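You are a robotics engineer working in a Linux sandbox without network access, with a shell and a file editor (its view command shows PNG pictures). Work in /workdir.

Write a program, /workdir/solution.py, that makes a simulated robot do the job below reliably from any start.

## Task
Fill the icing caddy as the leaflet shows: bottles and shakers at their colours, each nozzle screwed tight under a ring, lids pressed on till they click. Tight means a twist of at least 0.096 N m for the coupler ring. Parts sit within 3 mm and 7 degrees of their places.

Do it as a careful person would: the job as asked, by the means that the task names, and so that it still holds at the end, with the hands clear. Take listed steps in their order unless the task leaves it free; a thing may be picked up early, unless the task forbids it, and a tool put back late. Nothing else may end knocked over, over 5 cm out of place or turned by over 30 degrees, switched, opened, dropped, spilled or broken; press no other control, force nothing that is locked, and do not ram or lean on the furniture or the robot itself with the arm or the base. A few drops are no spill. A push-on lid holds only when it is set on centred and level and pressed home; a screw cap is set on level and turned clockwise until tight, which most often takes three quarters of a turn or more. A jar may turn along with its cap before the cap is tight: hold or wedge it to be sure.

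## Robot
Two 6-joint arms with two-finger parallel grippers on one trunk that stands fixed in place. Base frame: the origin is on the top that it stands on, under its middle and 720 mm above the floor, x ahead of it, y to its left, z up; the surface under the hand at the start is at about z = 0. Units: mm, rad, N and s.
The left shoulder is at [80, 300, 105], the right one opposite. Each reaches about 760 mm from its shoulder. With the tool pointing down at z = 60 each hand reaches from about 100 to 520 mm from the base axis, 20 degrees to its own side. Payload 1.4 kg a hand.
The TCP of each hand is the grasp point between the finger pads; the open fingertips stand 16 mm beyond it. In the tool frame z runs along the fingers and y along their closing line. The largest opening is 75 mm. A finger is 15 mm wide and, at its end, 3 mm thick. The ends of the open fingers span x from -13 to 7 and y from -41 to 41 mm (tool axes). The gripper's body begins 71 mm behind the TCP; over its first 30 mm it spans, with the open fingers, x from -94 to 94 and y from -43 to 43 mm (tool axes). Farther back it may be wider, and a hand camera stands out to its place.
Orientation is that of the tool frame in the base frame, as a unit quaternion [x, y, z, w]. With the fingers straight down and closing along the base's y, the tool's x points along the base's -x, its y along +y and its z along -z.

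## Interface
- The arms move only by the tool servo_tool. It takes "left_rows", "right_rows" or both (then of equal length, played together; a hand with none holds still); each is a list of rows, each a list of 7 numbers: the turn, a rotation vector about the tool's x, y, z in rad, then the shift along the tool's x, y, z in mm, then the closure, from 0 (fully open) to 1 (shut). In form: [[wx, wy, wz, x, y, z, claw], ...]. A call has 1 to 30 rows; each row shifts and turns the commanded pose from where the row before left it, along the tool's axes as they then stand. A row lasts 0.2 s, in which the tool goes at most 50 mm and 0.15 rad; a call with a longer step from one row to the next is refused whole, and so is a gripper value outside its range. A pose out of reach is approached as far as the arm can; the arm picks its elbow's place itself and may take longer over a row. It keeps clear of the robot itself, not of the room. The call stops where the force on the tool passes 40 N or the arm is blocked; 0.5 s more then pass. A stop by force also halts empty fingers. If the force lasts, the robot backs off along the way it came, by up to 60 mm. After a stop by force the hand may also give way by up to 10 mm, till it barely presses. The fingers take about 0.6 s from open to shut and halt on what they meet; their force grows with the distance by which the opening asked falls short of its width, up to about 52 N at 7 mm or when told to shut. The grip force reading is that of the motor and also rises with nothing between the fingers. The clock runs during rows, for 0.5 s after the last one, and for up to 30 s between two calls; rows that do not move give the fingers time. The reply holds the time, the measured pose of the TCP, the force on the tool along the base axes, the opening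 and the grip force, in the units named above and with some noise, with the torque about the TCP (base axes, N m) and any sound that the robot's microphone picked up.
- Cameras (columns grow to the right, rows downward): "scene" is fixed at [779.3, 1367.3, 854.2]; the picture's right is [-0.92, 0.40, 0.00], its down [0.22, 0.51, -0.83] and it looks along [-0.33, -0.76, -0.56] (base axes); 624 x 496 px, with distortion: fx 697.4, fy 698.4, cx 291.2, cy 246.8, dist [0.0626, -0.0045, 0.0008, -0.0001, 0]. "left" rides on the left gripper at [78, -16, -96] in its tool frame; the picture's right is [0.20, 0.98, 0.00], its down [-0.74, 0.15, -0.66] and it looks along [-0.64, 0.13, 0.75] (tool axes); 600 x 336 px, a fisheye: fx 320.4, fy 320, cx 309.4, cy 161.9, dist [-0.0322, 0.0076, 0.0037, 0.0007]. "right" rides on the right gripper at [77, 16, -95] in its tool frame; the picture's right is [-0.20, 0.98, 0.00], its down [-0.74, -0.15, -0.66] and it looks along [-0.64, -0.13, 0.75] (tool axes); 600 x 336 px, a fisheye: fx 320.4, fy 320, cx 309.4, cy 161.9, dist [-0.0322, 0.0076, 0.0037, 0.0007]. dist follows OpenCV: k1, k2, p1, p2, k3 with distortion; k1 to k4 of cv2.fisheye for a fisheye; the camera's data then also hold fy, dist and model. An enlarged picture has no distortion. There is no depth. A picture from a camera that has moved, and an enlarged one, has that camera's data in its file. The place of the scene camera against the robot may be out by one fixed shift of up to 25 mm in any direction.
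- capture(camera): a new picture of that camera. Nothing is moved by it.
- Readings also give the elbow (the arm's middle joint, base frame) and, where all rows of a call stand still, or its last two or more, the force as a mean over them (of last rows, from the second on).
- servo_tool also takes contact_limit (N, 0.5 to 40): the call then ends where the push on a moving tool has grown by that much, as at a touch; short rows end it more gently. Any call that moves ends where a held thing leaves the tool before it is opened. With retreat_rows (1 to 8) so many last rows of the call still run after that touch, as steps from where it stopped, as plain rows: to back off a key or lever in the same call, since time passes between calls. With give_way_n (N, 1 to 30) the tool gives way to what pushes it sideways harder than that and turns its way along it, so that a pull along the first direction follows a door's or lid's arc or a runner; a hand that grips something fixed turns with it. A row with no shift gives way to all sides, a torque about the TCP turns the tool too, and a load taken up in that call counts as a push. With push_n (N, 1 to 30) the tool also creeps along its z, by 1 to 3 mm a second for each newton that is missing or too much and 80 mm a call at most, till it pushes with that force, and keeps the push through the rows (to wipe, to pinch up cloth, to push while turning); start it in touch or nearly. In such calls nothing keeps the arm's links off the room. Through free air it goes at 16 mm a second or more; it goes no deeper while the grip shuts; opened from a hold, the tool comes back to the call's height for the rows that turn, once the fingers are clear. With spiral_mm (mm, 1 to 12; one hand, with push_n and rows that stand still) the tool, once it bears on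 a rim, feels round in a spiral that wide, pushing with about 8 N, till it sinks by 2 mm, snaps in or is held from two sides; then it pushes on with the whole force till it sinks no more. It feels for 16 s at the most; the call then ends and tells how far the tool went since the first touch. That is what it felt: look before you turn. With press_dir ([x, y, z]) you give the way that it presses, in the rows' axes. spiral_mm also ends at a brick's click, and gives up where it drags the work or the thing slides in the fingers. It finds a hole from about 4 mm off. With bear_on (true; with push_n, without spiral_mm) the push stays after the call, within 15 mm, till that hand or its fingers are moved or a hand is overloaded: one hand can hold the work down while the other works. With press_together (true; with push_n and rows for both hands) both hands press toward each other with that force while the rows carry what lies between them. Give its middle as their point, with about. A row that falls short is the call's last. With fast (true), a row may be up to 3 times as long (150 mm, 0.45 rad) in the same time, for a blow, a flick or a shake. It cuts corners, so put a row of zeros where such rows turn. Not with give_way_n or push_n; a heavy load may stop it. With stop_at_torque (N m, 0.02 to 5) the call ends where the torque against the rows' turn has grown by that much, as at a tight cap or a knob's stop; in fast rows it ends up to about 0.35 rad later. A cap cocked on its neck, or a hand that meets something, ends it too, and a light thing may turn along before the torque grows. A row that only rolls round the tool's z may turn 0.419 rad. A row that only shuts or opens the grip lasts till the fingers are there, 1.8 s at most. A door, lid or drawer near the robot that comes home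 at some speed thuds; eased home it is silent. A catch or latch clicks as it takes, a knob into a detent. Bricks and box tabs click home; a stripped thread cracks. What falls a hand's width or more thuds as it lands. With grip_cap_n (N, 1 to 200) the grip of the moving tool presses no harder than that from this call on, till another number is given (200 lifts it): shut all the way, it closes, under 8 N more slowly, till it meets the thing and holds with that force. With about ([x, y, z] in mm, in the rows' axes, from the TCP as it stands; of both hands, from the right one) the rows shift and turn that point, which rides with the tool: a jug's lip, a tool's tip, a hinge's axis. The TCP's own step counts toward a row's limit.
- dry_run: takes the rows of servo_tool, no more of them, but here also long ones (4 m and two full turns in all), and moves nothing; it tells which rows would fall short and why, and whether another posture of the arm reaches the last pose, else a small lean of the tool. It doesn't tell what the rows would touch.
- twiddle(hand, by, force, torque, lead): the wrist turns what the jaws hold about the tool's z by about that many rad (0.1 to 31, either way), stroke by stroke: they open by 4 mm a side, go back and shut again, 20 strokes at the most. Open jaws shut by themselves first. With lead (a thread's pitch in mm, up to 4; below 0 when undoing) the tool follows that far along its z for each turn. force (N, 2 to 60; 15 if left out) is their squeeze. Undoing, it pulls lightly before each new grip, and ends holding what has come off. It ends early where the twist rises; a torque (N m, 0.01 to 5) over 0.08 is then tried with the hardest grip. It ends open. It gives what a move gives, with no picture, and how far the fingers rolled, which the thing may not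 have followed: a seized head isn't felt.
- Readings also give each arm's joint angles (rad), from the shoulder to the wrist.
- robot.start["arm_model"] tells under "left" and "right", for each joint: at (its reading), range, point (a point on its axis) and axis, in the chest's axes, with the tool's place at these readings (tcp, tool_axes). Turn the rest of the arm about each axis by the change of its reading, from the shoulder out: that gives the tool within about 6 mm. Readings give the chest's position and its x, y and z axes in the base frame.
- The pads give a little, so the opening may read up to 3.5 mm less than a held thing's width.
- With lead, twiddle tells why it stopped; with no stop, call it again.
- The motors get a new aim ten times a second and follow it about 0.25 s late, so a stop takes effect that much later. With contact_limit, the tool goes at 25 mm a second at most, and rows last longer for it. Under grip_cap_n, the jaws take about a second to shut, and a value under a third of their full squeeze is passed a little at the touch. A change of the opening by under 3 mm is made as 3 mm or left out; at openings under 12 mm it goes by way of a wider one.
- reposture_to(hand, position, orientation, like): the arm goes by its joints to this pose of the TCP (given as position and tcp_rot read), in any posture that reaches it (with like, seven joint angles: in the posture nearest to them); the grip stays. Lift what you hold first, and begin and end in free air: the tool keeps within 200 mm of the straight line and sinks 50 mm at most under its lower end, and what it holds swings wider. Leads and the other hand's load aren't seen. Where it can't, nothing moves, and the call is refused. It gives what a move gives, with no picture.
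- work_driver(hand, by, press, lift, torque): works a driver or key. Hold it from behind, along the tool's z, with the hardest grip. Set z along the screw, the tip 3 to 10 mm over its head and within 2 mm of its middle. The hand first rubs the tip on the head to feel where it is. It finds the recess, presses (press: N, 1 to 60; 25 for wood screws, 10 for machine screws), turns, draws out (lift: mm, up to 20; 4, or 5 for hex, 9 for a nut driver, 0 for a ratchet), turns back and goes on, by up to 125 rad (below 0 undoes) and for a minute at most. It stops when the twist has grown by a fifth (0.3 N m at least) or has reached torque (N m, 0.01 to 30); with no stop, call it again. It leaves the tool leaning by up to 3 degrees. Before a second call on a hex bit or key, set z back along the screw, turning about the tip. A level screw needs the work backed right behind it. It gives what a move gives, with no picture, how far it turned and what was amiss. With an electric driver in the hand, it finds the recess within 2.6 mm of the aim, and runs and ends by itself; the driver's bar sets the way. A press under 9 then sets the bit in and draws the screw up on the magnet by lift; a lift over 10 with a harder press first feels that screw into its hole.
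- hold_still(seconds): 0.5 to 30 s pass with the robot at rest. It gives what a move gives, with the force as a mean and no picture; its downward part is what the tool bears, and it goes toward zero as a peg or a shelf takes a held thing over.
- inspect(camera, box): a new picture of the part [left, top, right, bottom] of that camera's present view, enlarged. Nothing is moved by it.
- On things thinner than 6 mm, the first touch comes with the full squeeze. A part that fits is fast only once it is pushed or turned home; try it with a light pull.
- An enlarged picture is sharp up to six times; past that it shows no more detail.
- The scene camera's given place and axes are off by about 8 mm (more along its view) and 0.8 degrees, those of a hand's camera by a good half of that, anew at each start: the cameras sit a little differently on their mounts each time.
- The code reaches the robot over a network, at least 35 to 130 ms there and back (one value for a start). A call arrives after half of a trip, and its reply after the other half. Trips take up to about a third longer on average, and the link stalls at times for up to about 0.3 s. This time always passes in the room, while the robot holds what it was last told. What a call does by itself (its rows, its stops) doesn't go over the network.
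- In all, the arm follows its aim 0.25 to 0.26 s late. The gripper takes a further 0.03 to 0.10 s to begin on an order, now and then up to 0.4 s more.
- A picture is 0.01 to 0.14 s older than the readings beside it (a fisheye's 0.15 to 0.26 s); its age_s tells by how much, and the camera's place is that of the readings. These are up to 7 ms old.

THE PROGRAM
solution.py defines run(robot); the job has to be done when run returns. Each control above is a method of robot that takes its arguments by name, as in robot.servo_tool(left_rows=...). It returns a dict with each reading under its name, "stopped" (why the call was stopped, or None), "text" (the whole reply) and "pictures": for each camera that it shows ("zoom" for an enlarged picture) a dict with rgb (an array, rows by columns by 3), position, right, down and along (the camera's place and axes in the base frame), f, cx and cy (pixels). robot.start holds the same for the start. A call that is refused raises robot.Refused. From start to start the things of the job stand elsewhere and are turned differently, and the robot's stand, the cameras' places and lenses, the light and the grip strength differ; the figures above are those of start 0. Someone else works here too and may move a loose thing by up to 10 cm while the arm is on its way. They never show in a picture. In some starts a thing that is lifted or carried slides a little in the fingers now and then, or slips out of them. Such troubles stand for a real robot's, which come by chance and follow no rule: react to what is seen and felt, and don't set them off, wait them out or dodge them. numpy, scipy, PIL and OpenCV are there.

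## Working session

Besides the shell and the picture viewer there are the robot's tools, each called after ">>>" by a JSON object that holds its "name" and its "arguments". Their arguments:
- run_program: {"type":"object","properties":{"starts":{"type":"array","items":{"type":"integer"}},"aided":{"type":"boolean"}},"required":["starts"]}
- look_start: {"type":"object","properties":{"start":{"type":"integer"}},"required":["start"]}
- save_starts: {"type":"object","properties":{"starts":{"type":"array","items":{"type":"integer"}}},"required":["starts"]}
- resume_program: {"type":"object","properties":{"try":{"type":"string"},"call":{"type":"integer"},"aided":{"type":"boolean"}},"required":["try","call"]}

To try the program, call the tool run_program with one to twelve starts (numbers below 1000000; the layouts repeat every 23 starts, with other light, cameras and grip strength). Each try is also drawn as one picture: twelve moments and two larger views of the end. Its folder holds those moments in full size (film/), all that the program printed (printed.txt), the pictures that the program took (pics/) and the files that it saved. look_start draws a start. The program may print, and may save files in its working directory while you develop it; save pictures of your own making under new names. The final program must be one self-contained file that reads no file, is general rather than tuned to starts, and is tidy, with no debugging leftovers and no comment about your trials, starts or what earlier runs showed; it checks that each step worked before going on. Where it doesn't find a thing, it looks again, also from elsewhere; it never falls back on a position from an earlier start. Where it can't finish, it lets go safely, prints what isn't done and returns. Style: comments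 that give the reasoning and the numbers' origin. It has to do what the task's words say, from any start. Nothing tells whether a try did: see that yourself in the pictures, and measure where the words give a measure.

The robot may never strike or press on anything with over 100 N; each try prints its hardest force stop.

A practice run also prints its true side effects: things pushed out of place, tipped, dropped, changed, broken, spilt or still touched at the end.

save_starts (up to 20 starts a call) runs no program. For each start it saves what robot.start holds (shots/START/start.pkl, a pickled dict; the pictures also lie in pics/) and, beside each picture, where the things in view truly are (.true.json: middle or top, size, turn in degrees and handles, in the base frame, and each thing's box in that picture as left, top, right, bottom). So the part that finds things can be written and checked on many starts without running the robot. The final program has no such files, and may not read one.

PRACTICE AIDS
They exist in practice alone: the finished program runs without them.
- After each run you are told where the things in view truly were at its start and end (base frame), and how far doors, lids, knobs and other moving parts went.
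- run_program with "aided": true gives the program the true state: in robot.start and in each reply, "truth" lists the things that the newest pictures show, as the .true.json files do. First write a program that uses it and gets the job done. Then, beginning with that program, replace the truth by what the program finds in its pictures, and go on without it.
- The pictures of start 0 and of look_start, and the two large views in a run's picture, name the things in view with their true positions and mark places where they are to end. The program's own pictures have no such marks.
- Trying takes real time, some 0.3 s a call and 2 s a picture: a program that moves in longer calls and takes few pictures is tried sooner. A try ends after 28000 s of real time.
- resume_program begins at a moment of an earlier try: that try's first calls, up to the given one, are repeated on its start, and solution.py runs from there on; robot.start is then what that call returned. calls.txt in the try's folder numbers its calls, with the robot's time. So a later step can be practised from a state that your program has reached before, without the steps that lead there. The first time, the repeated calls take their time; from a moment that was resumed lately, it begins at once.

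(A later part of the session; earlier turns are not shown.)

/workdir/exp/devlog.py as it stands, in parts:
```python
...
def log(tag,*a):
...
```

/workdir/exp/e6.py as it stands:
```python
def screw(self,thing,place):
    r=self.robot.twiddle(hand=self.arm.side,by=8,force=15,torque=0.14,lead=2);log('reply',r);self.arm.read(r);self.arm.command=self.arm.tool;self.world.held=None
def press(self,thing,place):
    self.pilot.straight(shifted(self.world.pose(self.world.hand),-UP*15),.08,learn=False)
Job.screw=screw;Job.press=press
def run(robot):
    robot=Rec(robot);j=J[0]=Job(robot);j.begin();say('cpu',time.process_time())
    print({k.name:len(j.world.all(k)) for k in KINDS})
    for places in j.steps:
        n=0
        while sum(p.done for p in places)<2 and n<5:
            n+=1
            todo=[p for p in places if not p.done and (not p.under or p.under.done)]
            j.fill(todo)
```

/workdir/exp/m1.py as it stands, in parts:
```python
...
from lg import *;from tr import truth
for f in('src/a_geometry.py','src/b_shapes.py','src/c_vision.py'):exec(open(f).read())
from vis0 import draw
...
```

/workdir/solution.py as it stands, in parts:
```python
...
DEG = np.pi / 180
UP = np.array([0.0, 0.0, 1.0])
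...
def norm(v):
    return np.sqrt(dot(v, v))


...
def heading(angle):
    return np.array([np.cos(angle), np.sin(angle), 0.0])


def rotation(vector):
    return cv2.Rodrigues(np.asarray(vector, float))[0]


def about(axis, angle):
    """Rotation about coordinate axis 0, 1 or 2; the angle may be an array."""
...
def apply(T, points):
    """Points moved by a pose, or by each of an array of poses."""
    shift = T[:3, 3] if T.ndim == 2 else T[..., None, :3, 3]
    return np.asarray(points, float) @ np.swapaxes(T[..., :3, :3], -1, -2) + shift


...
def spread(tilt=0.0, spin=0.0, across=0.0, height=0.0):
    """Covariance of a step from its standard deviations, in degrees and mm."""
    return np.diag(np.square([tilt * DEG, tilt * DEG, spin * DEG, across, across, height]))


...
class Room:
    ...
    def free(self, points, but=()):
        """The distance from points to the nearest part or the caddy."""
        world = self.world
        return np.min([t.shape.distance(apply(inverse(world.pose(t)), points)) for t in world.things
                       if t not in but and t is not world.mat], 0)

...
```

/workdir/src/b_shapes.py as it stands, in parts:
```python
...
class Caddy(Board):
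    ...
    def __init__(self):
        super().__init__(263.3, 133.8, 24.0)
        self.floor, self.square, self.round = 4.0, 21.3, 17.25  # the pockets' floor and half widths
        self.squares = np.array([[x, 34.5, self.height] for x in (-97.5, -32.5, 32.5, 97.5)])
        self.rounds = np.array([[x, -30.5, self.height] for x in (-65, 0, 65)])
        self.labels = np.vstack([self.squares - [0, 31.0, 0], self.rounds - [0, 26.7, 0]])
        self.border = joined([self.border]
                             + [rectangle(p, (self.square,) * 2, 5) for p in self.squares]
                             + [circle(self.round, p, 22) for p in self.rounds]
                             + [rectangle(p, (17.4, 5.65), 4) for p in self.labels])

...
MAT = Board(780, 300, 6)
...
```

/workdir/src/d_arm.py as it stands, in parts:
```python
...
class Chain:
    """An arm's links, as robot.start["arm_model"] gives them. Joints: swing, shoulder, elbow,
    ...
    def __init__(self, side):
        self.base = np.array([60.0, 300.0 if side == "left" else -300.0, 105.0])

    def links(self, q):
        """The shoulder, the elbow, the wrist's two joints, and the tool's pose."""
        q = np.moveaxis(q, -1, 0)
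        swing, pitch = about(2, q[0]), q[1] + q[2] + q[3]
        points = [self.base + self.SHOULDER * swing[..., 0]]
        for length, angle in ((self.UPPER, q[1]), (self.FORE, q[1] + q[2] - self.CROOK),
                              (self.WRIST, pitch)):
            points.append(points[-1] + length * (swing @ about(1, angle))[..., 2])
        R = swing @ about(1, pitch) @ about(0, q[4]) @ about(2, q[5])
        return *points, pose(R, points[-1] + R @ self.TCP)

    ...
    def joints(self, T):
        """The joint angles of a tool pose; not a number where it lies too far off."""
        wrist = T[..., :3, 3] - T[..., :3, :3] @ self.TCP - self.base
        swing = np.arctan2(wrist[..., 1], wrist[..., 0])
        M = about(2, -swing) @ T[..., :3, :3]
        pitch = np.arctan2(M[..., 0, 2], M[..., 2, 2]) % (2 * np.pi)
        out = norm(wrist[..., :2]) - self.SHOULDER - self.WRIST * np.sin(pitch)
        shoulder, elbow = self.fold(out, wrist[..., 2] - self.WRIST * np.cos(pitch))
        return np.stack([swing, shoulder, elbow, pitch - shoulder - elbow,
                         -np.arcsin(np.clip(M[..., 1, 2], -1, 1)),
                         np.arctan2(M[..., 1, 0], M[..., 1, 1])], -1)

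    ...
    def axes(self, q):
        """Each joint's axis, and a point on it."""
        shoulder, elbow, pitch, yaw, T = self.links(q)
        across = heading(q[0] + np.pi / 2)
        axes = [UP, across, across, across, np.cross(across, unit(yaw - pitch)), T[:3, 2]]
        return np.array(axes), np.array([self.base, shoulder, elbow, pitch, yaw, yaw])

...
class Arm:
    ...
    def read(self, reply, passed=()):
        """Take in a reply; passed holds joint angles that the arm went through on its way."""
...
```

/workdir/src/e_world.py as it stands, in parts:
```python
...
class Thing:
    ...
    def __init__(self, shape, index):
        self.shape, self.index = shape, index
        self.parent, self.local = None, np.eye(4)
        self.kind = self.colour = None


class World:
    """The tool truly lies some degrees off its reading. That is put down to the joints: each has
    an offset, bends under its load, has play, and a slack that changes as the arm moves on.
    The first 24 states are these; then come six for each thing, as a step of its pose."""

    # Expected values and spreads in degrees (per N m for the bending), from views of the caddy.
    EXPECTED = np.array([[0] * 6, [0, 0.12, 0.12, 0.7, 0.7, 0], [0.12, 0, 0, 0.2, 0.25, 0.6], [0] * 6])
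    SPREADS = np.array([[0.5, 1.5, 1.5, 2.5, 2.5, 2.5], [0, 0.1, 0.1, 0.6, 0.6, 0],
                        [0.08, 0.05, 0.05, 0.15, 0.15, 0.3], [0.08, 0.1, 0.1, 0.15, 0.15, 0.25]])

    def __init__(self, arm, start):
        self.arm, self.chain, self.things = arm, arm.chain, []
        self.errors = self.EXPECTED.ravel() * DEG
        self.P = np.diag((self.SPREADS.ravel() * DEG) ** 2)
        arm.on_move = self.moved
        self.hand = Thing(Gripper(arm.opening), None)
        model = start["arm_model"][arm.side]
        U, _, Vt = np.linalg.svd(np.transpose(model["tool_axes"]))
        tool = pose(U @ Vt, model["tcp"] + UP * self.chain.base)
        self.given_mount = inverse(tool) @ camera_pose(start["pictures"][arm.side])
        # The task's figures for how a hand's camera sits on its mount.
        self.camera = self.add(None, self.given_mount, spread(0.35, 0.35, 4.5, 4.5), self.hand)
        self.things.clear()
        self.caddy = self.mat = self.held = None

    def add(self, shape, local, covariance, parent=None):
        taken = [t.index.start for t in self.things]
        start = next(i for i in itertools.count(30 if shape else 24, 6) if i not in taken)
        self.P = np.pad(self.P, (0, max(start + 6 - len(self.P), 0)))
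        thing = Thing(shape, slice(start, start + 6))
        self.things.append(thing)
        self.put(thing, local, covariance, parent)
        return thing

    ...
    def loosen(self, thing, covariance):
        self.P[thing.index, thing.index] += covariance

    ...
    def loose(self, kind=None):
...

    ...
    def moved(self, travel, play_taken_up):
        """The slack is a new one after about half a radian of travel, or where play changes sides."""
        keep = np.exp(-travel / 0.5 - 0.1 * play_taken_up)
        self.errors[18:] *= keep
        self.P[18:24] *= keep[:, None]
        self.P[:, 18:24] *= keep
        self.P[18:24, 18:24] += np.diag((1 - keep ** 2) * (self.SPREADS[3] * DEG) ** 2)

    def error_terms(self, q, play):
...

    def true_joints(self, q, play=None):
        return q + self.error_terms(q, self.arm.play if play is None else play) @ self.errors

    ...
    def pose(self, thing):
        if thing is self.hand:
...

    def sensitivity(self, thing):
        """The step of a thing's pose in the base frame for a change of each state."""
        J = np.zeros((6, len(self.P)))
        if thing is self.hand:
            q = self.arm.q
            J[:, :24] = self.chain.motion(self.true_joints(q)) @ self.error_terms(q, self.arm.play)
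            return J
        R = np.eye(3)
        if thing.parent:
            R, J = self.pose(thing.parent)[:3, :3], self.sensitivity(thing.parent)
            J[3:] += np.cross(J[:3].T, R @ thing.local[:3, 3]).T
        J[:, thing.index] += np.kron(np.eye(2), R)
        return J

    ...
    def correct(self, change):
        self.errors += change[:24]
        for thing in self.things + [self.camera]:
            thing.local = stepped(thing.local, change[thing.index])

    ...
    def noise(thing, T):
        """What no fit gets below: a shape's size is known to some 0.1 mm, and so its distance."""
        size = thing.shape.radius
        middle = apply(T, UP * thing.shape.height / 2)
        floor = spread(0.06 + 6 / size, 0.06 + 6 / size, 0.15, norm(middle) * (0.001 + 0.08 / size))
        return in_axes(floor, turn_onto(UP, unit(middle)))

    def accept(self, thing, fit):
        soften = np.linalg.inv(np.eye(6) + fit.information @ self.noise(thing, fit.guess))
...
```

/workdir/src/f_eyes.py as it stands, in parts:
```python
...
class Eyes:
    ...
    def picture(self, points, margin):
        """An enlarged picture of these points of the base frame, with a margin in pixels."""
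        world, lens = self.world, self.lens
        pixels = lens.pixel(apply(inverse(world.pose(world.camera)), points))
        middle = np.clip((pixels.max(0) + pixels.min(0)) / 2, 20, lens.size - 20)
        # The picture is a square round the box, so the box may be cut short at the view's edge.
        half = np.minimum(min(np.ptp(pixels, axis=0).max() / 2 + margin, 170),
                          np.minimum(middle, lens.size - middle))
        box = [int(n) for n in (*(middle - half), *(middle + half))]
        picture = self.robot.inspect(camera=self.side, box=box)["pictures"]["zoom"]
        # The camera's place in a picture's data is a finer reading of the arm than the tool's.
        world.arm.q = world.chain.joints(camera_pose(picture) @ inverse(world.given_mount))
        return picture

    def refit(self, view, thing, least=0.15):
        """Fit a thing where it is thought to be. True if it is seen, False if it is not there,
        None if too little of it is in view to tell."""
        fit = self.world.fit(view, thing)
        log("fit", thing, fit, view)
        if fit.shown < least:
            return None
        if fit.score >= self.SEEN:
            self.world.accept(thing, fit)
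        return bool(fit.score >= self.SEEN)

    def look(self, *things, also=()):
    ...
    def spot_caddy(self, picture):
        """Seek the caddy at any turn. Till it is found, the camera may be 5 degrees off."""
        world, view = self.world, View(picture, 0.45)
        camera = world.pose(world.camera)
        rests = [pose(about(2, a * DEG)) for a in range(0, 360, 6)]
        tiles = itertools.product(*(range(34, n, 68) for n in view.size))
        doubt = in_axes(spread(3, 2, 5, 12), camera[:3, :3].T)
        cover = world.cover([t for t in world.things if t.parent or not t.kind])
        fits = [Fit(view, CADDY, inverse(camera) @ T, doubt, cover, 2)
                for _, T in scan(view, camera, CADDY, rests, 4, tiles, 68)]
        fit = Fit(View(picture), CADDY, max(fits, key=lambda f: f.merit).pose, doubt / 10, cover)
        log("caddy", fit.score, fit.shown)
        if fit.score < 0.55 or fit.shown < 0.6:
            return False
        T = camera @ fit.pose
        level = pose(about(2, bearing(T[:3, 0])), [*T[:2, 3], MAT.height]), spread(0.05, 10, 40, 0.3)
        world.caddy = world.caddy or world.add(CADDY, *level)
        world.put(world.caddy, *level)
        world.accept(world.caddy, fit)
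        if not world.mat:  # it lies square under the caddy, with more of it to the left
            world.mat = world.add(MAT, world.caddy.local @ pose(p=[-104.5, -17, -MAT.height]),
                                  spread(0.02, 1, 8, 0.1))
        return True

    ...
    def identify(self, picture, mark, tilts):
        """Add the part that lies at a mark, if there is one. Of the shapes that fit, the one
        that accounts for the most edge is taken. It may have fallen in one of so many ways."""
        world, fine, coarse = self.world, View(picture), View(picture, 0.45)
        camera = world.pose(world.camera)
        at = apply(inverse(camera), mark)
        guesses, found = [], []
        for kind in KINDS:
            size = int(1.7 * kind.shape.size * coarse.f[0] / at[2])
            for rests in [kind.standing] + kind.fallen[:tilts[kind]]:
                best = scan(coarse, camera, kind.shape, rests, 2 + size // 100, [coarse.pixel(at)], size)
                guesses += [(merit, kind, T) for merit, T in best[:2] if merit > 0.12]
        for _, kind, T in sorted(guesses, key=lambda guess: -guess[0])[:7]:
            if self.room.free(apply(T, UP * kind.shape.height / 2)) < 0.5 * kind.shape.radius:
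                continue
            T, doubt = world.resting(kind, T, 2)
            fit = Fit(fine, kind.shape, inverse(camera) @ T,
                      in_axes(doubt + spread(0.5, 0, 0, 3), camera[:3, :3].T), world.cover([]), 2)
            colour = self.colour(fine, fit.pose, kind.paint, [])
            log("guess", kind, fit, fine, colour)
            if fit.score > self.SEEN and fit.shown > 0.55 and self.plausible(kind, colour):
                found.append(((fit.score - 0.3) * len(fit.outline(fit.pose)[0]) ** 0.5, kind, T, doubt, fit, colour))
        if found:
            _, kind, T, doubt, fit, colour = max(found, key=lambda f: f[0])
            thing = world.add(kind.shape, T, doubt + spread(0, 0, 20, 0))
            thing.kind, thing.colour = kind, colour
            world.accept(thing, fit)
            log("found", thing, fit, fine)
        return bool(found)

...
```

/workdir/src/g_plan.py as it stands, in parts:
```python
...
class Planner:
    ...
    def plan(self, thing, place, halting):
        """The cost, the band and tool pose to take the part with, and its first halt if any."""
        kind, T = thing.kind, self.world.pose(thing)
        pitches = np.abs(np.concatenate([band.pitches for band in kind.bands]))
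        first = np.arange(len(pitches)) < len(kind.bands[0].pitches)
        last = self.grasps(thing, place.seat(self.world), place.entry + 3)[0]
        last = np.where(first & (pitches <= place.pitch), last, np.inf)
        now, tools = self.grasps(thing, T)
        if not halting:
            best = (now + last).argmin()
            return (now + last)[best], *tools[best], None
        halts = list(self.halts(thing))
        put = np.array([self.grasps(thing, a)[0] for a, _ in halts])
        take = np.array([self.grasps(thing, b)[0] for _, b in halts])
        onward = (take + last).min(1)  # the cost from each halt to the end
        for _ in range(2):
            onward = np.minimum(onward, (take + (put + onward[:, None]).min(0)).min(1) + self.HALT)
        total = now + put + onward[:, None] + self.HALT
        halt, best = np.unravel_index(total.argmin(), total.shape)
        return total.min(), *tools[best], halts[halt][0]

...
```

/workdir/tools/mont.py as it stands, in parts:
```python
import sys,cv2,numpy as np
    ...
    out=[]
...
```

```bash
cd /workdir && python3 - <<'E'
import re
def sub(f,a,b,n=1):
    s=open(f).read();assert s.count(a)>=1,(f,a);open(f,'w').write(s.replace(a,b) if n==0 else s.replace(a,b,n))
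f='src/b_shapes.py'
sub(f,'''        super().__init__(263.3, 133.8, 24.0)
        self.floor, self.square, self.round = 4.0, 21.3, 17.25  # the pockets' floor and half widths
        self.squares = np.array([[x, 34.5, self.height] for x in (-97.5, -32.5, 32.5, 97.5)])
        self.rounds = np.array([[x, -30.5, self.height] for x in (-65, 0, 65)])
        self.labels = np.vstack([self.squares - [0, 31.0, 0], self.rounds - [0, 26.7, 0]])''','''        super().__init__(260.0, 132.0, 24.0)
        self.floor, self.square, self.round = 4.0, 21.0, 17.0  # the pockets' floor and half widths
        self.squares = np.array([[x, 34, self.height] for x in (-96, -32, 32, 96)])
        self.rounds = np.array([[x, -30, self.height] for x in (-64, 0, 64)])
        self.labels = np.vstack([self.squares - [0, 30.5, 0], self.rounds - [0, 26.4, 0]])''')
sub(f,'(17.4, 5.65)','(17.15, 5.55)')
f='src/d_arm.py'
sub(f,'''-300.0, 105.0])
''','''-300.0, 105.0])
        self.tilt = np.eye(3)  # of the whole arm
''')
sub(f,'swing, pitch = about(2, q[0]), q[1]','swing, pitch = self.tilt @ about(2, q[0]), q[1]')
sub(f,'wrist = T[..., :3, 3] - T[..., :3, :3] @ self.TCP - self.base','wrist = (T[..., :3, 3] - T[..., :3, :3] @ self.TCP - self.base) @ self.tilt')
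sub(f,'M = about(2, -swing) @ T[..., :3, :3]','M = about(2, -swing) @ self.tilt.T @ T[..., :3, :3]')
sub(f,'''across = heading(q[0] + np.pi / 2)
        axes = [UP, across''','''across = self.tilt @ heading(q[0] + np.pi / 2)
        axes = [self.tilt @ UP, across''')
f='src/e_world.py'
sub(f,'''    The first 24 states are these; then come six for each thing, as a step of its pose."""''','''    The first 24 states are these and the next two the whole arm's tilt; then come six for each
    thing, as a step of its pose."""''')
sub(f,'''    EXPECTED = np.array([[0] * 6, [0, 0.12, 0.12, 0.7, 0.7, 0], [0.12, 0, 0, 0.2, 0.25, 0.6], [0] * 6])
    SPREADS = np.array([[0.5, 1.5, 1.5, 2.5, 2.5, 2.5], [0, 0.1, 0.1, 0.6, 0.6, 0],
                        [0.08, 0.05, 0.05, 0.15, 0.15, 0.3], [0.08, 0.1, 0.1, 0.15, 0.15, 0.25]])
''','''    EXPECTED = np.r_[[0] * 6, [0, 0.05, 0.15, 0.8, 1.5, 0], [0.17, 0.04, 0, 0.24, 0.22, 0.37],
                     [0] * 6, 0, -0.5] * DEG
    SPREADS = np.r_[[0.5, 1.5, 1.5, 2.5, 2.5, 2.5], [0, 0.1, 0.15, 0.6, 0.8, 0],
                    [0.06, 0.05, 0.05, 0.1, 0.1, 0.15], [0.12, 0.14, 0.16, 0.22, 0.2, 0.25], 0.3, 0.9] * DEG
''')
sub(f,'''self.arm, self.chain, self.things = arm, arm.chain, []
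        self.errors = self.EXPECTED.ravel() * DEG
        self.P = np.diag((self.SPREADS.ravel() * DEG) ** 2)''','''self.arm, self.chain, self.things = arm, Chain(arm.side), []
        self.errors, self.P = self.EXPECTED.copy(), np.diag(self.SPREADS ** 2)''')
sub(f,'itertools.count(30 if shape else 24, 6)','itertools.count(32 if shape else 26, 6)')
sub(f,'self.errors[18:] *= keep','self.errors[18:24] *= keep')
sub(f,'(self.SPREADS[3] * DEG) ** 2)','self.SPREADS[18:24] ** 2)')
sub(f,'else play) @ self.errors','else play) @ self.errors[:24]')
sub(f,'''self.error_terms(q, self.arm.play)
            return J''','''self.error_terms(q, self.arm.play)
            axes = np.eye(3)[:2]
            J[:, 24:26] = np.c_[axes, np.cross(axes, self.pose(thing)[:3, 3] - self.chain.base)].T
            return J''')
sub(f,'''        self.errors += change[:24]
''','''        self.errors += change[:26]
        self.chain.tilt = rotation([*self.errors[24:], 0])
''')
sub(f,'''        self.caddy = self.mat = self.held = None
''','''        self.caddy = self.mat = self.held = None
        self.correct(np.zeros(len(self.P)))
''')
sub(f,'''        floor = spread(0.06 + 6 / size, 0.06 + 6 / size, 0.15, norm(middle) * (0.001 + 0.08 / size))
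''','''        floor = spread(0.06 + 6 / size, 0.06 + 6 / size, 0.15, norm(middle) * (0.001 + 0.08 / size))
        if thing.shape is MAT:  # its edges are soft, and only a part of them is in any one view
            floor = spread(1, 0.5, 3, 8)
''')
f='src/f_eyes.py'
sub(f,'world.arm.q = world.chain.joints(','world.arm.q = world.arm.chain.joints(')
sub(f,'''        fit = self.world.fit(view, thing)
        log("fit", thing, fit, view)
        if fit.shown < least:
            return None
        if fit.score >= self.SEEN:
            self.world.accept(thing, fit)
        return bool(fit.score >= self.SEEN)
''','''        world, before = self.world, self.world.P.copy()
        for _ in range(2):
            fit = world.fit(view, thing)
            log("fit", thing, fit, view)
            if fit.shown >= least and fit.score >= self.SEEN:
                world.accept(thing, fit)
                return True
            if fit.shown < least or thing is world.mat:
                break
            # Try once more, as if the arm and the thing were farther off than they are thought to be.
            world.P[18:24, 18:24] += np.diag((2 * World.SPREADS[18:24]) ** 2)
            if not thing.parent:
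                world.loosen(thing, spread(0, 1, 4, 1))
        world.P = before
        return None if fit.shown < least else False
''')
sub(f,'''            if self.room.free(apply(T, UP * kind.shape.height / 2)) < 0.5 * kind.shape.radius:
                continue
''','''            middle = apply(T, UP * kind.shape.height / 2)
            if self.room.free(middle) < 3 or any(norm(middle - world.middle(t)) < 18 for t in world.loose()):
                continue
''')
sub(f,"pose(p=[-104.5, -17, -MAT.height])","pose(p=[-103, -14, -MAT.height])")
sub(f,"spread(0.02, 1, 8, 0.1))","spread(0.02, 1, 10, 0.1))")
f='src/e_world.py'
sub(f,'''    def sensitivity(self''','''    def middle(self, thing):
        return apply(self.pose(thing), UP * thing.shape.height / 2)

    def sensitivity(self''')
f='src/g_plan.py'
sub(f,"place.pitch), last, np.inf)","place.pitch), last + 3 * pitches, np.inf)")
E
python3 tools/build.py exp/devlog.py exp/e6.py; python3 -c "
import ast;ast.parse(open('solution.py').read())"
```

```text
(no output)
```

>>> {"name": "run_program", "arguments": {"starts": [7,8]}}

```text
start 7: the program crashed; ended at 175 s after 160 calls; force stops 0; side effects: icing ring3 is still touched; picture: runs/015_start7/film.png
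truly, at the start (base frame, mm): sprinkle shaker middle [205.0, -30.0, 32.0], turned -90.0 degrees; icing bottle middle [309.0, -145.0, 49.0], turned -118.0 degrees; icing nozzle middle [135.0, -316.0, 16.0], turned -64.0 degrees; icing bottle middle [399.0, -129.0, 49.0], turned 28.0 degrees; icing nozzle middle [61.0, -470.0, 16.0], turned 156.0 degrees; icing bottle middle [264.0, -69.0, 49.0], turned 49.0 degrees; icing nozzle middle [152.0, -528.0, 22.0], turned 54.0 degrees; icing bottle middle [375.0, -60.0, 49.0], turned -90.0 degrees; icing nozzle middle [108.0, -622.0, 16.0], turned 180.0 degrees; sprinkle shaker middle [168.0, -83.0, 32.0], turned -142.0 degrees; sprinkle shaker middle [201.0, -261.0, 32.0], turned -109.0 degrees; coupler ring middle [260.0, -665.0, 14.0], turned -90.0 degrees; coupler ring middle [260.0, -735.0, 14.0], turned -90.0 degrees; coupler ring middle [178.0, -594.0, 14.0], turned -77.0 degrees; coupler ring middle [210.0, -760.0, 14.0], turned 1.0 degrees; shaker lid middle [330.0, -665.0, 13.0], turned -90.0 degrees
truly, at the end (base frame, mm): sprinkle shaker middle [205.0, -30.0, 32.0], turned -90.0 degrees; icing bottle middle [349.0, -390.0, 55.0], turned 180.0 degrees; icing nozzle middle [135.0, -316.0, 16.0], turned -64.0 degrees; icing bottle middle [399.0, -129.0, 49.0], turned 28.0 degrees; icing nozzle middle [349.0, -389.0, 106.0], turned -118.0 degrees; icing bottle middle [349.0, -517.0, 55.0], turned 0.0 degrees; icing nozzle middle [152.0, -528.0, 22.0], turned 54.0 degrees; sprinkle shaker middle [168.0, -83.0, 32.0], turned -142.0 degrees; sprinkle shaker middle [201.0, -261.0, 32.0], turned -109.0 degrees; coupler ring middle [260.0, -665.0, 14.0], turned -90.0 degrees; coupler ring middle [260.0, -735.0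, 14.0], turned -90.0 degrees; coupler ring middle [177.0, -592.0, 31.0], turned -77.0 degrees; coupler ring middle [210.0, -760.0, 14.0], turned 1.0 degrees; shaker lid middle [330.0, -665.0, 13.0], turned -90.0 degrees; shaker lid middle [341.0, -725.0, 13.0], turned -112.0 degrees; shaker lid middle [425.0, -639.0, 13.0], turned 77.0 degrees
{'bottle': 4, 'nozzle': 4, 'ring': 4, 'shaker': 3, 'lid': 3}
Traceback (most recent call last):
  File "solution.py", line 1812, in run
    j.fill(todo)
    ~~~~~~^^^^^^
  File "solution.py", line 1741, in fill
    self.pick(thing, band, tool)
    ~~~~~~~~~^^^^^^^^^^^^^^^^^^^
  File "solution.py", line 1650, in pick
    self.check_hold(thing)
    ~~~~~~~~~~~~~~~^^^^^^^
  File "solution.py", line 1660, in check_hold
    raise Trouble(f"the {thing.kind.name} is not to be seen in the fingers")
<run_path>.Trouble: the ring is not to be seen in the fingers

start 8: the program crashed; ended at 226 s after 208 calls; force stops 0; side effects: icing ring2 is still touched; picture: runs/015_start8/film.png
truly, at the start (base frame, mm): sprinkle shaker middle [642.0, 591.0, 32.0], turned 27.0 degrees; icing bottle middle [597.0, 470.0, 49.0], turned -135.0 degrees; icing nozzle middle [379.0, 416.0, 22.0], turned -15.0 degrees; icing bottle middle [673.0, 410.0, 49.0], turned 177.0 degrees; icing nozzle middle [210.0, 350.0, 16.0], turned -123.0 degrees; icing bottle middle [690.0, 546.0, 49.0], turned 30.0 degrees; icing nozzle middle [258.0, 238.0, 22.0], turned 75.0 degrees; icing bottle middle [718.0, 470.0, 49.0], turned -135.0 degrees; icing nozzle middle [164.0, 405.0, 16.0], turned -100.0 degrees; sprinkle shaker middle [470.0, 650.0, 26.0], turned 140.0 degrees; sprinkle shaker middle [466.0, 518.0, 32.0], turned -27.0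 degrees; coupler ring middle [209.0, 124.0, 14.0], turned -135.0 degrees; coupler ring middle [159.0, 74.0, 14.0], turned -135.0 degrees; coupler ring middle [178.0, 167.0, 14.0], turned 158.0 degrees; coupler ring middle [119.0, 136.0, 14.0], turned -144.0 degrees; shaker lid middle [260.0, 64.0, 13.0], turned 90.0 degrees
truly, at the end (base frame, mm): sprinkle shaker middle [642.0, 591.0, 32.0], turned 27.0 degrees; icing bottle middle [467.0, 256.0, 55.0], turned 135.0 degrees; icing nozzle middle [466.0, 256.0, 106.0], turned -36.0 degrees; icing bottle middle [422.0, 210.0, 55.0], turned -135.0 degrees; icing nozzle middle [421.0, 210.0, 106.0], turned -112.0 degrees; icing bottle middle [690.0, 546.0, 49.0], turned 30.0 degrees; icing nozzle middle [258.0, 238.0, 22.0], turned 75.0 degrees; icing bottle middle [718.0, 470.0, 49.0], turned -135.0 degrees; icing nozzle middle [164.0, 405.0, 16.0], turned -100.0 degrees; sprinkle shaker middle [470.0, 650.0, 26.0], turned 140.0 degrees; sprinkle shaker middle [466.0, 518.0, 32.0], turned -27.0 degrees; coupler ring middle [209.0, 124.0, 14.0], turned -135.0 degrees; coupler ring middle [160.0, 74.0, 35.0], turned -135.0 degrees; coupler ring middle [178.0, 167.0, 14.0], turned 158.0 degrees; coupler ring middle [119.0, 136.0, 14.0], turned -144.0 degrees; shaker lid middle [260.0, 64.0, 13.0], turned 90.0 degrees
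{'bottle': 4, 'nozzle': 4, 'ring': 4, 'shaker': 3, 'lid': 3}
Traceback (most recent call last):
  File "solution.py", line 1812, in run
    j.fill(todo)
    ~~~~~~^^^^^^
  File "solution.py", line 1741, in fill
    self.pick(thing, band, tool)
    ~~~~~~~~~^^^^^^^^^^^^^^^^^^^
  File "solution.py", line 1650, in pick
    self.check_hold(thing)
    ~~~~~~~~~~~~~~~^^^^^^^
  File "solution.py", line 1660, in check_hold
    raise Trouble(f"the {thing.kind.name} is not to be seen in the fingers")
<run_path>.Trouble: the ring is not to be seen in the fingers
```

```bash
cd /workdir && sed -n '/cpu/,$p' runs/015_start7/log.txt | cut -c1-150; ls runs/015_start7/fits | tail -32 | tr '\n' ' '
```

```text
78 cpu 22.334291722
78 PLAN pink bottle 0.8 at [ 316.5 -146.1    6. ] lean 0 w 40 q [0.61, 0.3, 1.77, 1.09, -0.01, -0.48] tilt 1 halt None
78 route 15 25.78
79   move [-1. 10. -3.  4. -2. 11.] t 72.0 F [1.6, 0.3, 1.0] M [0.02, 0.07, -0.05] open 51.8 gf 0.1  
80   fit bottle 0.64 1.00 rot [ 0.1  1.1 -0.2] xyz [ 1.3 -0.7 -0.5]
81   move [-3. -3.  2. -1.  6.  2.] t 73.3 F [1.3, 0.5, 1.0] M [-0.02, 0.04, -0.01] open 51.8 gf 0.0  
82   move [ 3.  2. -2.  0. -8.  3.] t 75.5 F [-0.4, 0.7, 0.7] M [-0.01, 0.02, 0.0] open 51.8 gf 0.0  
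82 pickmiss rot [ 0.2  0.2 -0.1] xyz [-0.3  0.9 -0.4]
83 grip t 76.8 F [1.4, 0.6, 5.5] M [0.02, 0.12, -0.03] open 39.8 gf 25.8  
84   move [ 3.  5.  2. -6.  1. -2.] t 78.2 F [-0.1, 0.6, -2.5] M [0.01, -0.03, -0.01] open 39.8 gf 26.1  
85   fit bottle 0.63 0.96 rot [ 0.4 -0.3  0. ] xyz [-0.1 -0.6 -0.8]
85 route 12 15.32
86   move [ 2. -0.  2. -2.  6. -2.] t 82.2 F [0.3, -0.2, 0.5] M [0.03, 0.05, 0.01] open 39.8 gf 26.3  
87   fit bottle 0.58 0.97 rot [ 0.2 -0.1  0.1] xyz [-0.  -0.3  0.3]
87   fit Caddy 0.74 0.24 rot [ 0.1  0.2 -0. ] xyz [ 0.3  0.4 -0.7]
88   move [-1.  1.  1. -1. -6. -5.] t 84.3 F [-0.2, -0.3, -0.1] M [0.03, 0.01, 0.05] open 39.8 gf 25.9  
89   fit bottle 0.61 0.97 rot [ 0.1 -0.1  0.1] xyz [ 0.1 -0.1  0.1]
89   fit Caddy 0.70 0.23 rot [ 0.1  0.1 -0.1] xyz [-0.1  0.3 -0.7]
89 hover rot [ 0.1 -0.   0. ] xyz [ 0.3  0.5 23.8]
90   move [-4. -5. -6.  9.  1. -0.] t 87.1 F [1.0, 0.5, 3.7] M [0.11, 0.06, 0.03] open 39.8 gf 25.9  
90 pushed rot [-0.  -0.3  0.1] xyz [ 0.7 -0.1 -1.1]
91   fit bottle 0.59 0.85 rot [ 0.2 -0.1 -0.1] xyz [-0.1 -0.2 -0.2]
91   fit Caddy 0.66 0.18 rot [-0.   0.2 -0. ] xyz [0.4 0.8 0.5]
91 seated rot [-0.1  0.  -0.1] xyz [-0.5 -0.3 -1.4]
94   move [ 3.  3. -2.  5. -1.  6.] t 91.0 F [-2.3, 0.0, -1.1] M [-0.01, -0.03, 0.03] open 51.8 gf 0.1  
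95   fit Caddy 0.64 0.18 rot [ 0.   0.1 -0.1] xyz [ 0.1  1.  -1.7]
95   fit bottle 0.67 0.87 rot [0.9 0.1 0.5] xyz [-0.2 -1.6  1.1]
95 placed [True, True] rot [-0.8  0.6 -0.3] xyz [ 0.1 -0.4 -1.9]
95 PLAN green bottle 0.9 at [271.4 -69.3   6. ] lean 0 w 40 q [0.83, 0.37, 1.67, 1.12, -0.01, -0.02] tilt 1 halt None
95 route 16 25.86
96   move [  1. -11.  -1.   2. -13.  -3.] t 94.1 F [-0.1, -1.1, 0.4] M [-0.01, 0.0, 0.03] open 51.8 gf 0.0  
97   fit bottle 0.60 1.00 rot [0.  0.3 0.2] xyz [-0.9 -1.1  1. ]
98   move [-1. -1.  6. -4. 10.  1.] t 95.7 F [0.0, 0.9, -0.2] M [0.0, 0.02, -0.03] open 51.8 gf 0.0  
99   move [ 4.  1. -5.  2.  8.  7.] t 97.8 F [-0.1, 0.8, 0.5] M [-0.05, 0.0, 0.02] open 51.8 gf 0.0  
99 pickmiss rot [-0.1 -0.2 -0.2] xyz [0.5 0.6 0.7]
100 grip t 99.0 F [0.0, -1.8, 4.0] M [-0.03, -0.06, 0.0] open 39.8 gf 25.8  
101   move [-7.  6.  4. -6.  1. -3.] t 100.4 F [0.0, -0.2, -2.5] M [0.03, -0.04, -0.04] open 39.8 gf 25.1  
102   fit bottle 0.61 0.90 rot [-0.   0.   0.7] xyz [ 0.3  0.1 -0.3]
102 route 22 15.26
103   move [ 3.  4. -2.  0.  6. -8.] t 105.8 F [0.5, -0.4, -0.4] M [0.01, 0.01, -0.03] open 39.8 gf 25.2  
104   fit bottle 0.63 0.90 rot [0.  0.1 0.1] xyz [ 0.1 -0.1  0.1]
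104   fit Caddy 0.66 0.34 rot [ 0.3 -0.2  0.3] xyz [-0.6 -1.5 -0.9]
105   move [ -2.  -0.  10. -11.  -9.  -4.] t 108.0 F [-0.3, -0.4, 0.0] M [0.02, 0.01, 0.05] open 39.8 gf 25.4  
106   fit bottle 0.62 0.90 rot [0.3 0.1 0.1] xyz [ 0.1 -0.3 -0.4]
106   fit Caddy 0.65 0.30 rot [ 0.2  0.1 -0.3] xyz [-0.7 -0.7 -0.9]
106 hover rot [ 0.2 -0.  -0.2] xyz [ 0.8  0.1 22.3]
107   move [-3. -2. -8.  8. -5.  1.] t 110.7 F [1.2, 0.8, -0.2] M [0.01, 0.0, -0.01] open 39.8 gf 25.8  
107 pushed rot [ 0.  -0.2 -0. ] xyz [ 0.7 -0.1 -1.8]
108   fit bottle 0.60 0.73 rot [ 0.2 -0.   0. ] xyz [-0.1 -0.1 -0.4]
108   fit Caddy 0.67 0.24 rot [ 0.3  0.1 -0.1] xyz [ 0.4 -0.5 -0.1]
108 seated rot [-0.  -0.3 -0.2] xyz [ 0.7 -0.4 -1.5]
111   move [ -1.  -6. -10.  10.  -0.   3.] t 114.6 F [-2.3, 2.1, -0.6] M [-0.01, -0.02, 0.03] open 51.8 gf 0.0  
112   fit Caddy 0.64 0.22 rot [ 0.2  0.  -0.1] xyz [-0.6 -1.  -1.5]
112   fit bottle 0.73 0.85 rot [0.8 0.2 0.2] xyz [ 0.1 -1.7  2. ]
112 placed [True, True] rot [-0.7  0.4 -0. ] xyz [-0.1  0.  -2.4]
112 PLAN nozzle of the pink bottle 3.0 at [  68.2 -472.1   -0. ] lean 0 w 19.4 q [-1.58, -0.13, 2.37, 0.89, 0.02, 0.26] tilt 1 halt None
112 route 15 28.92
113   move [ -2.  -9. -11.  13.   4.  -7.] t 119.3 F [-0.2, -0.8, 0.1] M [0.02, 0.04, -0.02] open 31.8 gf 0.0  
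114   fit nozzle 0.57 1.00 rot [-0.3 -1.3  1.4] xyz [-1.4  0.4  2.3]
115   move [ 2. 15. -1. -3. -2. -3.] t 120.8 F [0.6, -0.1, 1.7] M [0.05, 0.0, 0.01] open 31.8 gf 0.0  
116   move [ 1.  7.  1.  4. -0. -2.] t 122.6 F [0.9, -0.3, 0.7] M [0.02, 0.01, 0.01] open 31.8 gf 0.2  
116 pickmiss rot [0.6 0.  0.1] xyz [-0.1  1.5 -1. ]
117 grip t 124.0 F [0.6, -1.4, 2.4] M [0.02, 0.03, -0.02] open 18.5 gf 23.1  
118   move [  4. -15.   3.  -6.  -0.  13.] t 125.3 F [-0.2, -0.4, -2.2] M [-0.02, 0.03, 0.01] open 18.5 gf 23.7  
119   fit nozzle 0.51 0.77 rot [ 0.5 -0.1 -0.1] xyz [-0.1 -0.9  0.4]
119 route 16 18.24
120   move [-7. -4.  2.  4. -5.  3.] t 130.5 F [-2.5, 0.6, -1.5] M [-0.01, 0.0, -0.04] open 18.2 gf 23.5  
121   fit nozzle 0.55 0.77 rot [0.4 0.  0. ] xyz [ 0.  -0.1  0.6]
121   fit bottle 0.64 0.55 rot [-0.  -0.2  0.2] xyz [ 0.4 -0.1 -0. ]
122   move [ -2.   5.   4.  -9.  -2. -11.] t 132.7 F [0.5, 0.0, 0.1] M [0.04, 0.04, 0.03] open 18.2 gf 23.7  
123   fit nozzle 0.63 0.76 rot [0.3 0.  0. ] xyz [-0.  -0.1  0.7]
123   fit bottle 0.65 0.44 rot [ 0.1  0.1 -0. ] xyz [ 0.4 -0.3 -0.4]
123 hover rot [0.1 0.1 0.3] xyz [ 1.4 -0.8 10.4]
124   move [-1.  4. -3.  1. -0.  1.] t 134.9 F [0.7, 0.4, 1.2] M [0.05, 0.02, 0.01] open 18.2 gf 23.4  
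125   fit nozzle 0.64 0.75 rot [0.2 0.  0. ] xyz [-0.  -0.   0.6]
125   fit bottle 0.63 0.44 rot [-0.  0.  0.] xyz [ 0.3  0.  -0.2]
125 hover rot [ 0.1  0.3 -0.2] xyz [ 0.4 -0.1 12.6]
126   move [  0.  -6. -13.  18.  -1.   3.] t 137.1 F [1.8, -1.1, 4.3] M [0.05, 0.03, -0.03] open 18.2 gf 23.6  
126 pushed rot [-0.1 -0.4 -0.1] xyz [0.4 0.2 0.7]
127   fit nozzle 0.62 0.75 rot [0.2 0.  0. ] xyz [-0.  -0.1  0.5]
127   fit bottle 0.59 0.38 rot [-0.2  0.2  0. ] xyz [0.2 0.9 1.5]
127 seated rot [-0.1 -0.1 -0.2] xyz [-0.8  0.7  0.8]
130   move [ 4. -7. -3.  3.  1.  7.] t 140.8 F [-2.1, 0.5, -0.4] M [-0.01, -0.01, -0.01] open 31.2 gf 0.0  
131   fit bottle 0.63 0.46 rot [0.2 0.  0. ] xyz [-0.3 -0.7 -1.3]
131   fit nozzle 0.56 1.00 rot [-0.1  0.   0.1] xyz [ 0.6  0.2 -1.6]
131 placed [True, True] rot [ 0.1 -0.1  0. ] xyz [-0.1  0.6  0.5]
131 PLAN nozzle of the green bottle 3.2 at [ 116.9 -623.5    0. ] lean 0 w 19.4 q [-1.39, 0.33, 1.84, 0.84, 0.01, -0.08] tilt 7 halt None
131 route 17 23.81
132   move [-2.  7.  1.  5. 14. -2.] t 144.2 F [0.8, -0.2, 1.2] M [-0.01, 0.02, -0.01] open 31.2 gf 0.0  
133   fit nozzle 0.58 1.00 rot [-0.3 -2.5  2.2] xyz [-1.5 -0.4  3.1]
134   move [ 1. -7. -2. -2. -1.  3.] t 145.6 F [-0.3, -2.0, 0.8] M [0.02, 0.03, -0.04] open 31.2 gf 0.1  
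135   move [-2. -2. -2.  3.  0. -0.] t 147.3 F [0.2, 0.4, -0.3] M [0.04, 0.0, -0.04] open 31.2 gf 0.1  
135 pickmiss rot [-0.1  0.  -0.1] xyz [-0.7 -0.4  0.9]
136 grip t 148.7 F [1.5, 0.6, 3.2] M [0.0, -0.02, -0.01] open 18.0 gf 23.8  
137   move [ 5. 19. -4. -3. -1.  2.] t 150.1 F [0.1, -0.4, -0.3] M [-0.01, 0.02, 0.02] open 18.0 gf 23.3  
138   fit nozzle 0.54 0.85 rot [ 0.6 -0.5 -0.7] xyz [-0.5 -2.2 -0.3]
138 route 14 18.24
139   move [-3. -2.  9. -3. -9. -5.] t 153.7 F [2.1, -2.3, 1.0] M [0.02, -0.02, -0.01] open 18.0 gf 23.6  
140   fit nozzle 0.60 0.85 rot [ 0.3 -0.2 -0.2] xyz [-0.1 -0.2  0.6]
140   fit bottle 0.73 0.55 rot [-0.3  0.2 -0.1] xyz [-1.1  1.4 -1.5]
141   move [  1.  -1.  -1.   2. -11.  -4.] t 155.8 F [1.6, -2.0, 1.1] M [0.05, -0.01, 0.01] open 18.0 gf 23.2  
142   fit nozzle 0.61 0.85 rot [ 0.4 -0.1 -0.2] xyz [-0.  -0.1  0.6]
142   fit bottle 0.72 0.49 rot [ 0.1  0.1 -0.1] xyz [-0.6 -0.6  0.7]
142 hover rot [ 0.2 -0.   0.1] xyz [ 1.5  0.9 14.8]
143   move [ 0.  1. -4.  2. -2.  1.] t 158.0 F [2.2, -1.3, 0.9] M [0.05, 0.0, 0.07] open 18.0 gf 23.4  
144   fit nozzle 0.61 0.85 rot [ 0.2 -0.1 -0.1] xyz [-0.  -0.1  0.5]
144   fit bottle 0.73 0.50 rot [-0.  0. -0.] xyz [ 0.1 -0.6  0.5]
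144 hover rot [ 0.1  0.  -0.1] xyz [ 0.8 -0.9 14.4]
145   move [-2. -1.  0. -1. -1. -2.] t 160.2 F [2.6, -2.2, 1.4] M [0.03, 0.0, 0.03] open 18.0 gf 23.4  
146   fit nozzle 0.61 0.85 rot [ 0.2 -0.  -0.1] xyz [-0.  -0.1  0.5]
146   fit bottle 0.72 0.49 rot [-0.1  0.1 -0. ] xyz [ 0.3 -0.2  0.4]
146 hover rot [ 0.   0.1 -0. ] xyz [ 0.2 -0.8 13.6]
147   move [-0. -9. -8. 13. -2. -1.] t 162.4 F [1.9, -0.6, 2.7] M [0.06, 0.05, 0.02] open 18.0 gf 22.6  
147 pushed rot [-0.3 -0.5  0. ] xyz [ 0.1 -0.2  0.9]
148   fit nozzle 0.58 0.85 rot [ 0.3 -0.   0. ] xyz [-0.  -0.1  0.2]
148   fit bottle 0.72 0.46 rot [-0.2  0.   0. ] xyz [0.2 0.7 1.8]
148 seated rot [-0.1 -0.2 -0. ] xyz [-0.2 -0.   1.2]
151   move [ 1. -6. -6.  1.  1.  4.] t 165.9 F [-2.2, 1.6, -2.1] M [0.0, -0.02, 0.05] open 31.0 gf 0.0  
152   fit bottle 0.74 0.45 rot [ 0.1 -0.  -0. ] xyz [-0.3 -1.   0.1]
152   fit nozzle 0.68 1.00 rot [0.5 0.1 0.1] xyz [-0.   1.  -1.5]
152 placed [True, True] rot [ 0.4  0.2 -0. ] xyz [-0.2  0.1  1.2]
152 PLAN ring of the pink bottle 1.5 at [ 186.2 -597.6    5.9] lean 0 w 34.1 q [-1.19, 0.42, 1.71, 1.01, 0.02, 0.17] tilt 1 halt None
152 route 11 20.26
153   move [ 2.  0.  4.  3.  8. -2.] t 168.7 F [0.5, -0.1, 0.6] M [0.01, -0.04, -0.03] open 46.0 gf 0.0  
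154   fit ring 0.53 0.76 rot [ 0.7  4.2 -4.7] xyz [-1.7 -1.4  2.5]
155   move [-2. -6. -1. -5.  4.  2.] t 170.1 F [-0.2, -0.1, 0.4] M [0.02, 0.05, 0.01] open 46.0 gf 0.1  
156   move [ 2. -0. -2.  2. -2. -0.] t 171.6 F [-0.5, 0.6, 0.7] M [-0.01, 0.01, -0.02] open 46.0 gf 0.1  
156 pickmiss rot [ 0.1 -0.1 -0.1] xyz [-0.2 -0.1  0.2]
157 grip t 173.0 F [-0.3, -0.8, 4.9] M [0.04, 0.08, -0.03] open 33.0 gf 24.5  
158   move [ 2.  4.  6. -1.  2.  3.] t 174.3 F [-0.8, 0.4, -0.9] M [-0.06, -0.03, 0.0] open 33.0 gf 25.3  
159   fit ring 0.35 0.90 rot [ 0.5 -0.3 -0.3] xyz [-0.5 -2.5  0.2]
159   fit ring 0.35 0.90 rot [ 0.5 -0.3 -0.3] xyz [-0.5 -2.5  0.2]
160   fit ring 0.35 0.90 rot [ 0.5 -0.3 -0.3] xyz [-0.5 -2.5  0.2]
160   fit ring 0.35 0.90 rot [ 0.5 -0.3 -0.3] xyz [-0.5 -2.5  0.2]
091_bottle_27.jpg 102_bottle_29.jpg 104_Caddy_31.jpg 104_bottle_30.jpg 106_Caddy_33.jpg 106_bottle_32.jpg 108_Caddy_35.jpg 108_bottle_34.jpg 119_nozzle_36.jpg 121_bottle_38.jpg 121_nozzle_37.jpg 123_bottle_40.jpg 123_nozzle_39.jpg 125_bottle_42.jpg 125_nozzle_41.jpg 127_bottle_44.jpg 127_nozzle_43.jpg 138_nozzle_45.jpg 140_bottle_47.jpg 140_nozzle_46.jpg 142_bottle_49.jpg 142_nozzle_48.jpg 144_bottle_51.jpg 144_nozzle_50.jpg 146_bottle_53.jpg 146_nozzle_52.jpg 148_bottle_55.jpg 148_nozzle_54.jpg 159_ring_56.jpg 159_ring_57.jpg 160_ring_58.jpg 160_ring_59.jpg 
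```

```bash
cd /workdir && F=runs/015_start7/fits; python3 tools/mont.py v/a.png 3 0.8 $F/106_Caddy_33.jpg $F/125_nozzle_41.jpg $F/127_bottle_44.jpg $F/159_ring_56.jpg runs/015_start7/pics/154_zoom.png $(ls runs/015_start8/fits/*ring* | tail -1); python3 -c "
import cv2;print(cv2.imread('runs/015_start7/pics/154_zoom.png').shape)"
```

```text
[ WARN:0@0.014] global loadsave.cpp:275 findDecoder imread_('runs/015_start7/pics/154_zoom.png'): can't open/read file: check file path/integrity
Traceback (most recent call last):
  File "/workdir/tools/mont.py", line 15, in <module>
    cv2.imwrite(sys.argv[1],mont(sys.argv[4:],int(sys.argv[2]),float(sys.argv[3])))
                            ~~~~^^^^^^^^^^^^^^^^^^^^^^^^^^^^^^^^^^^^^^^^^^^^^^^^^^
  File "/workdir/tools/mont.py", line 4, in mont
    h=max(i.shape[0] for i in ims); w=max(i.shape[1] for i in ims)
  File "/workdir/tools/mont.py", line 4, in <genexpr>
    h=max(i.shape[0] for i in ims); w=max(i.shape[1] for i in ims)
          ^^^^^^^
AttributeError: 'NoneType' object has no attribute 'shape'
[ WARN:0@0.006] global loadsave.cpp:275 findDecoder imread_('runs/015_start7/pics/154_zoom.png'): can't open/read file: check file path/integrity
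Traceback (most recent call last):
  File "<string>", line 2, in <module>
    import cv2;print(cv2.imread('runs/015_start7/pics/154_zoom.png').shape)
                     ^^^^^^^^^^^^^^^^^^^^^^^^^^^^^^^^^^^^^^^^^^^^^^^^^^^^^
AttributeError: 'NoneType' object has no attribute 'shape'
```

View /workdir/v/a.png

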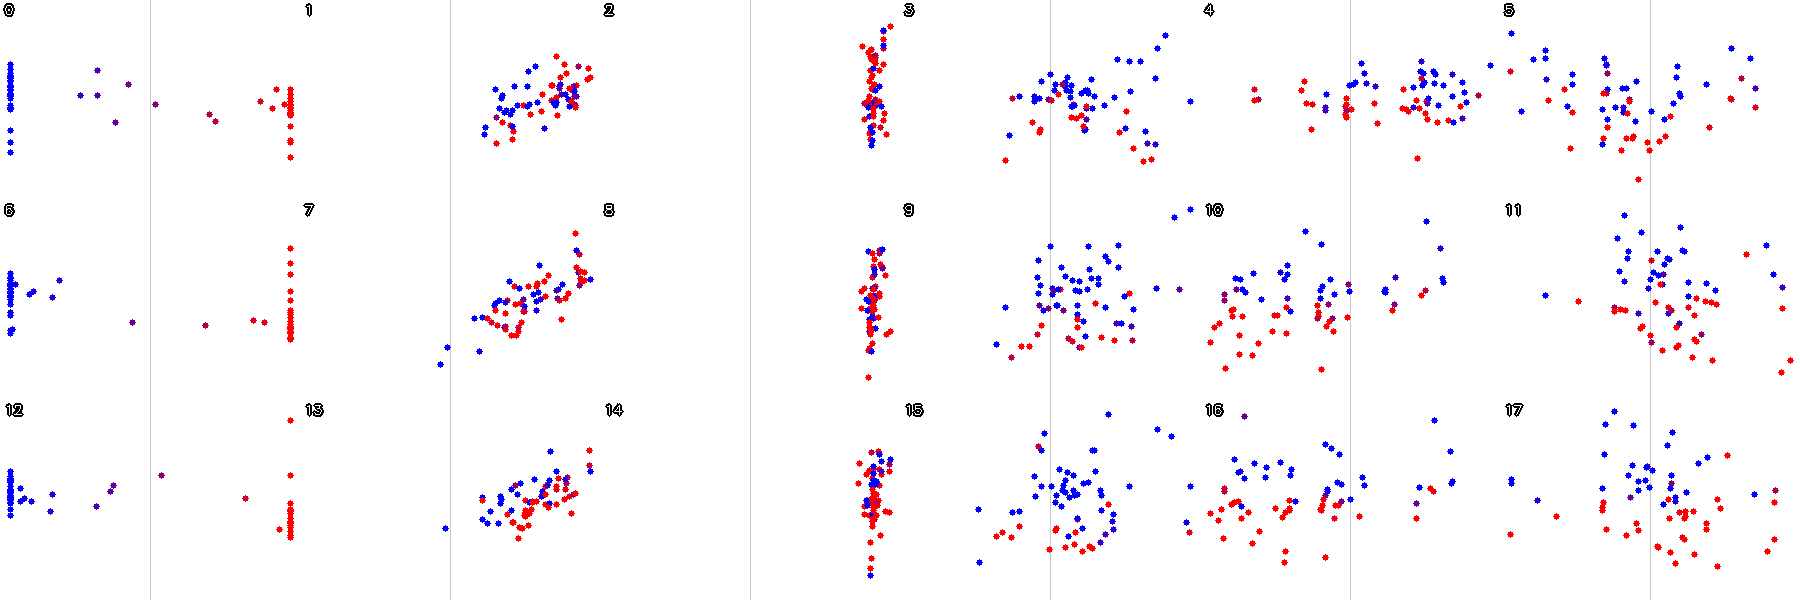

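```bash
cd /workdir && ls runs/015_start7/pics | wc -l; ls runs/015_start7/pics | tail -5; ls runs/015_start8/pics | tail -3; grep -c inspect runs/015_start7/calls.txt; F=runs/015_start7/fits; python3 tools/mont.py v/a.png 3 0.8 $F/106_Caddy_33.jpg $F/125_nozzle_41.jpg $F/127_bottle_44.jpg $F/159_ring_56.jpg $(ls runs/015_start8/fits/*ring* | tail -1) $(ls runs/015_start8/fits/*nozzle* | tail -1)
```

```text
200
176_zoom.png
182_zoom.json
182_zoom.png
183_zoom.json
183_zoom.png
236_zoom.png
237_zoom.json
237_zoom.png
97
```

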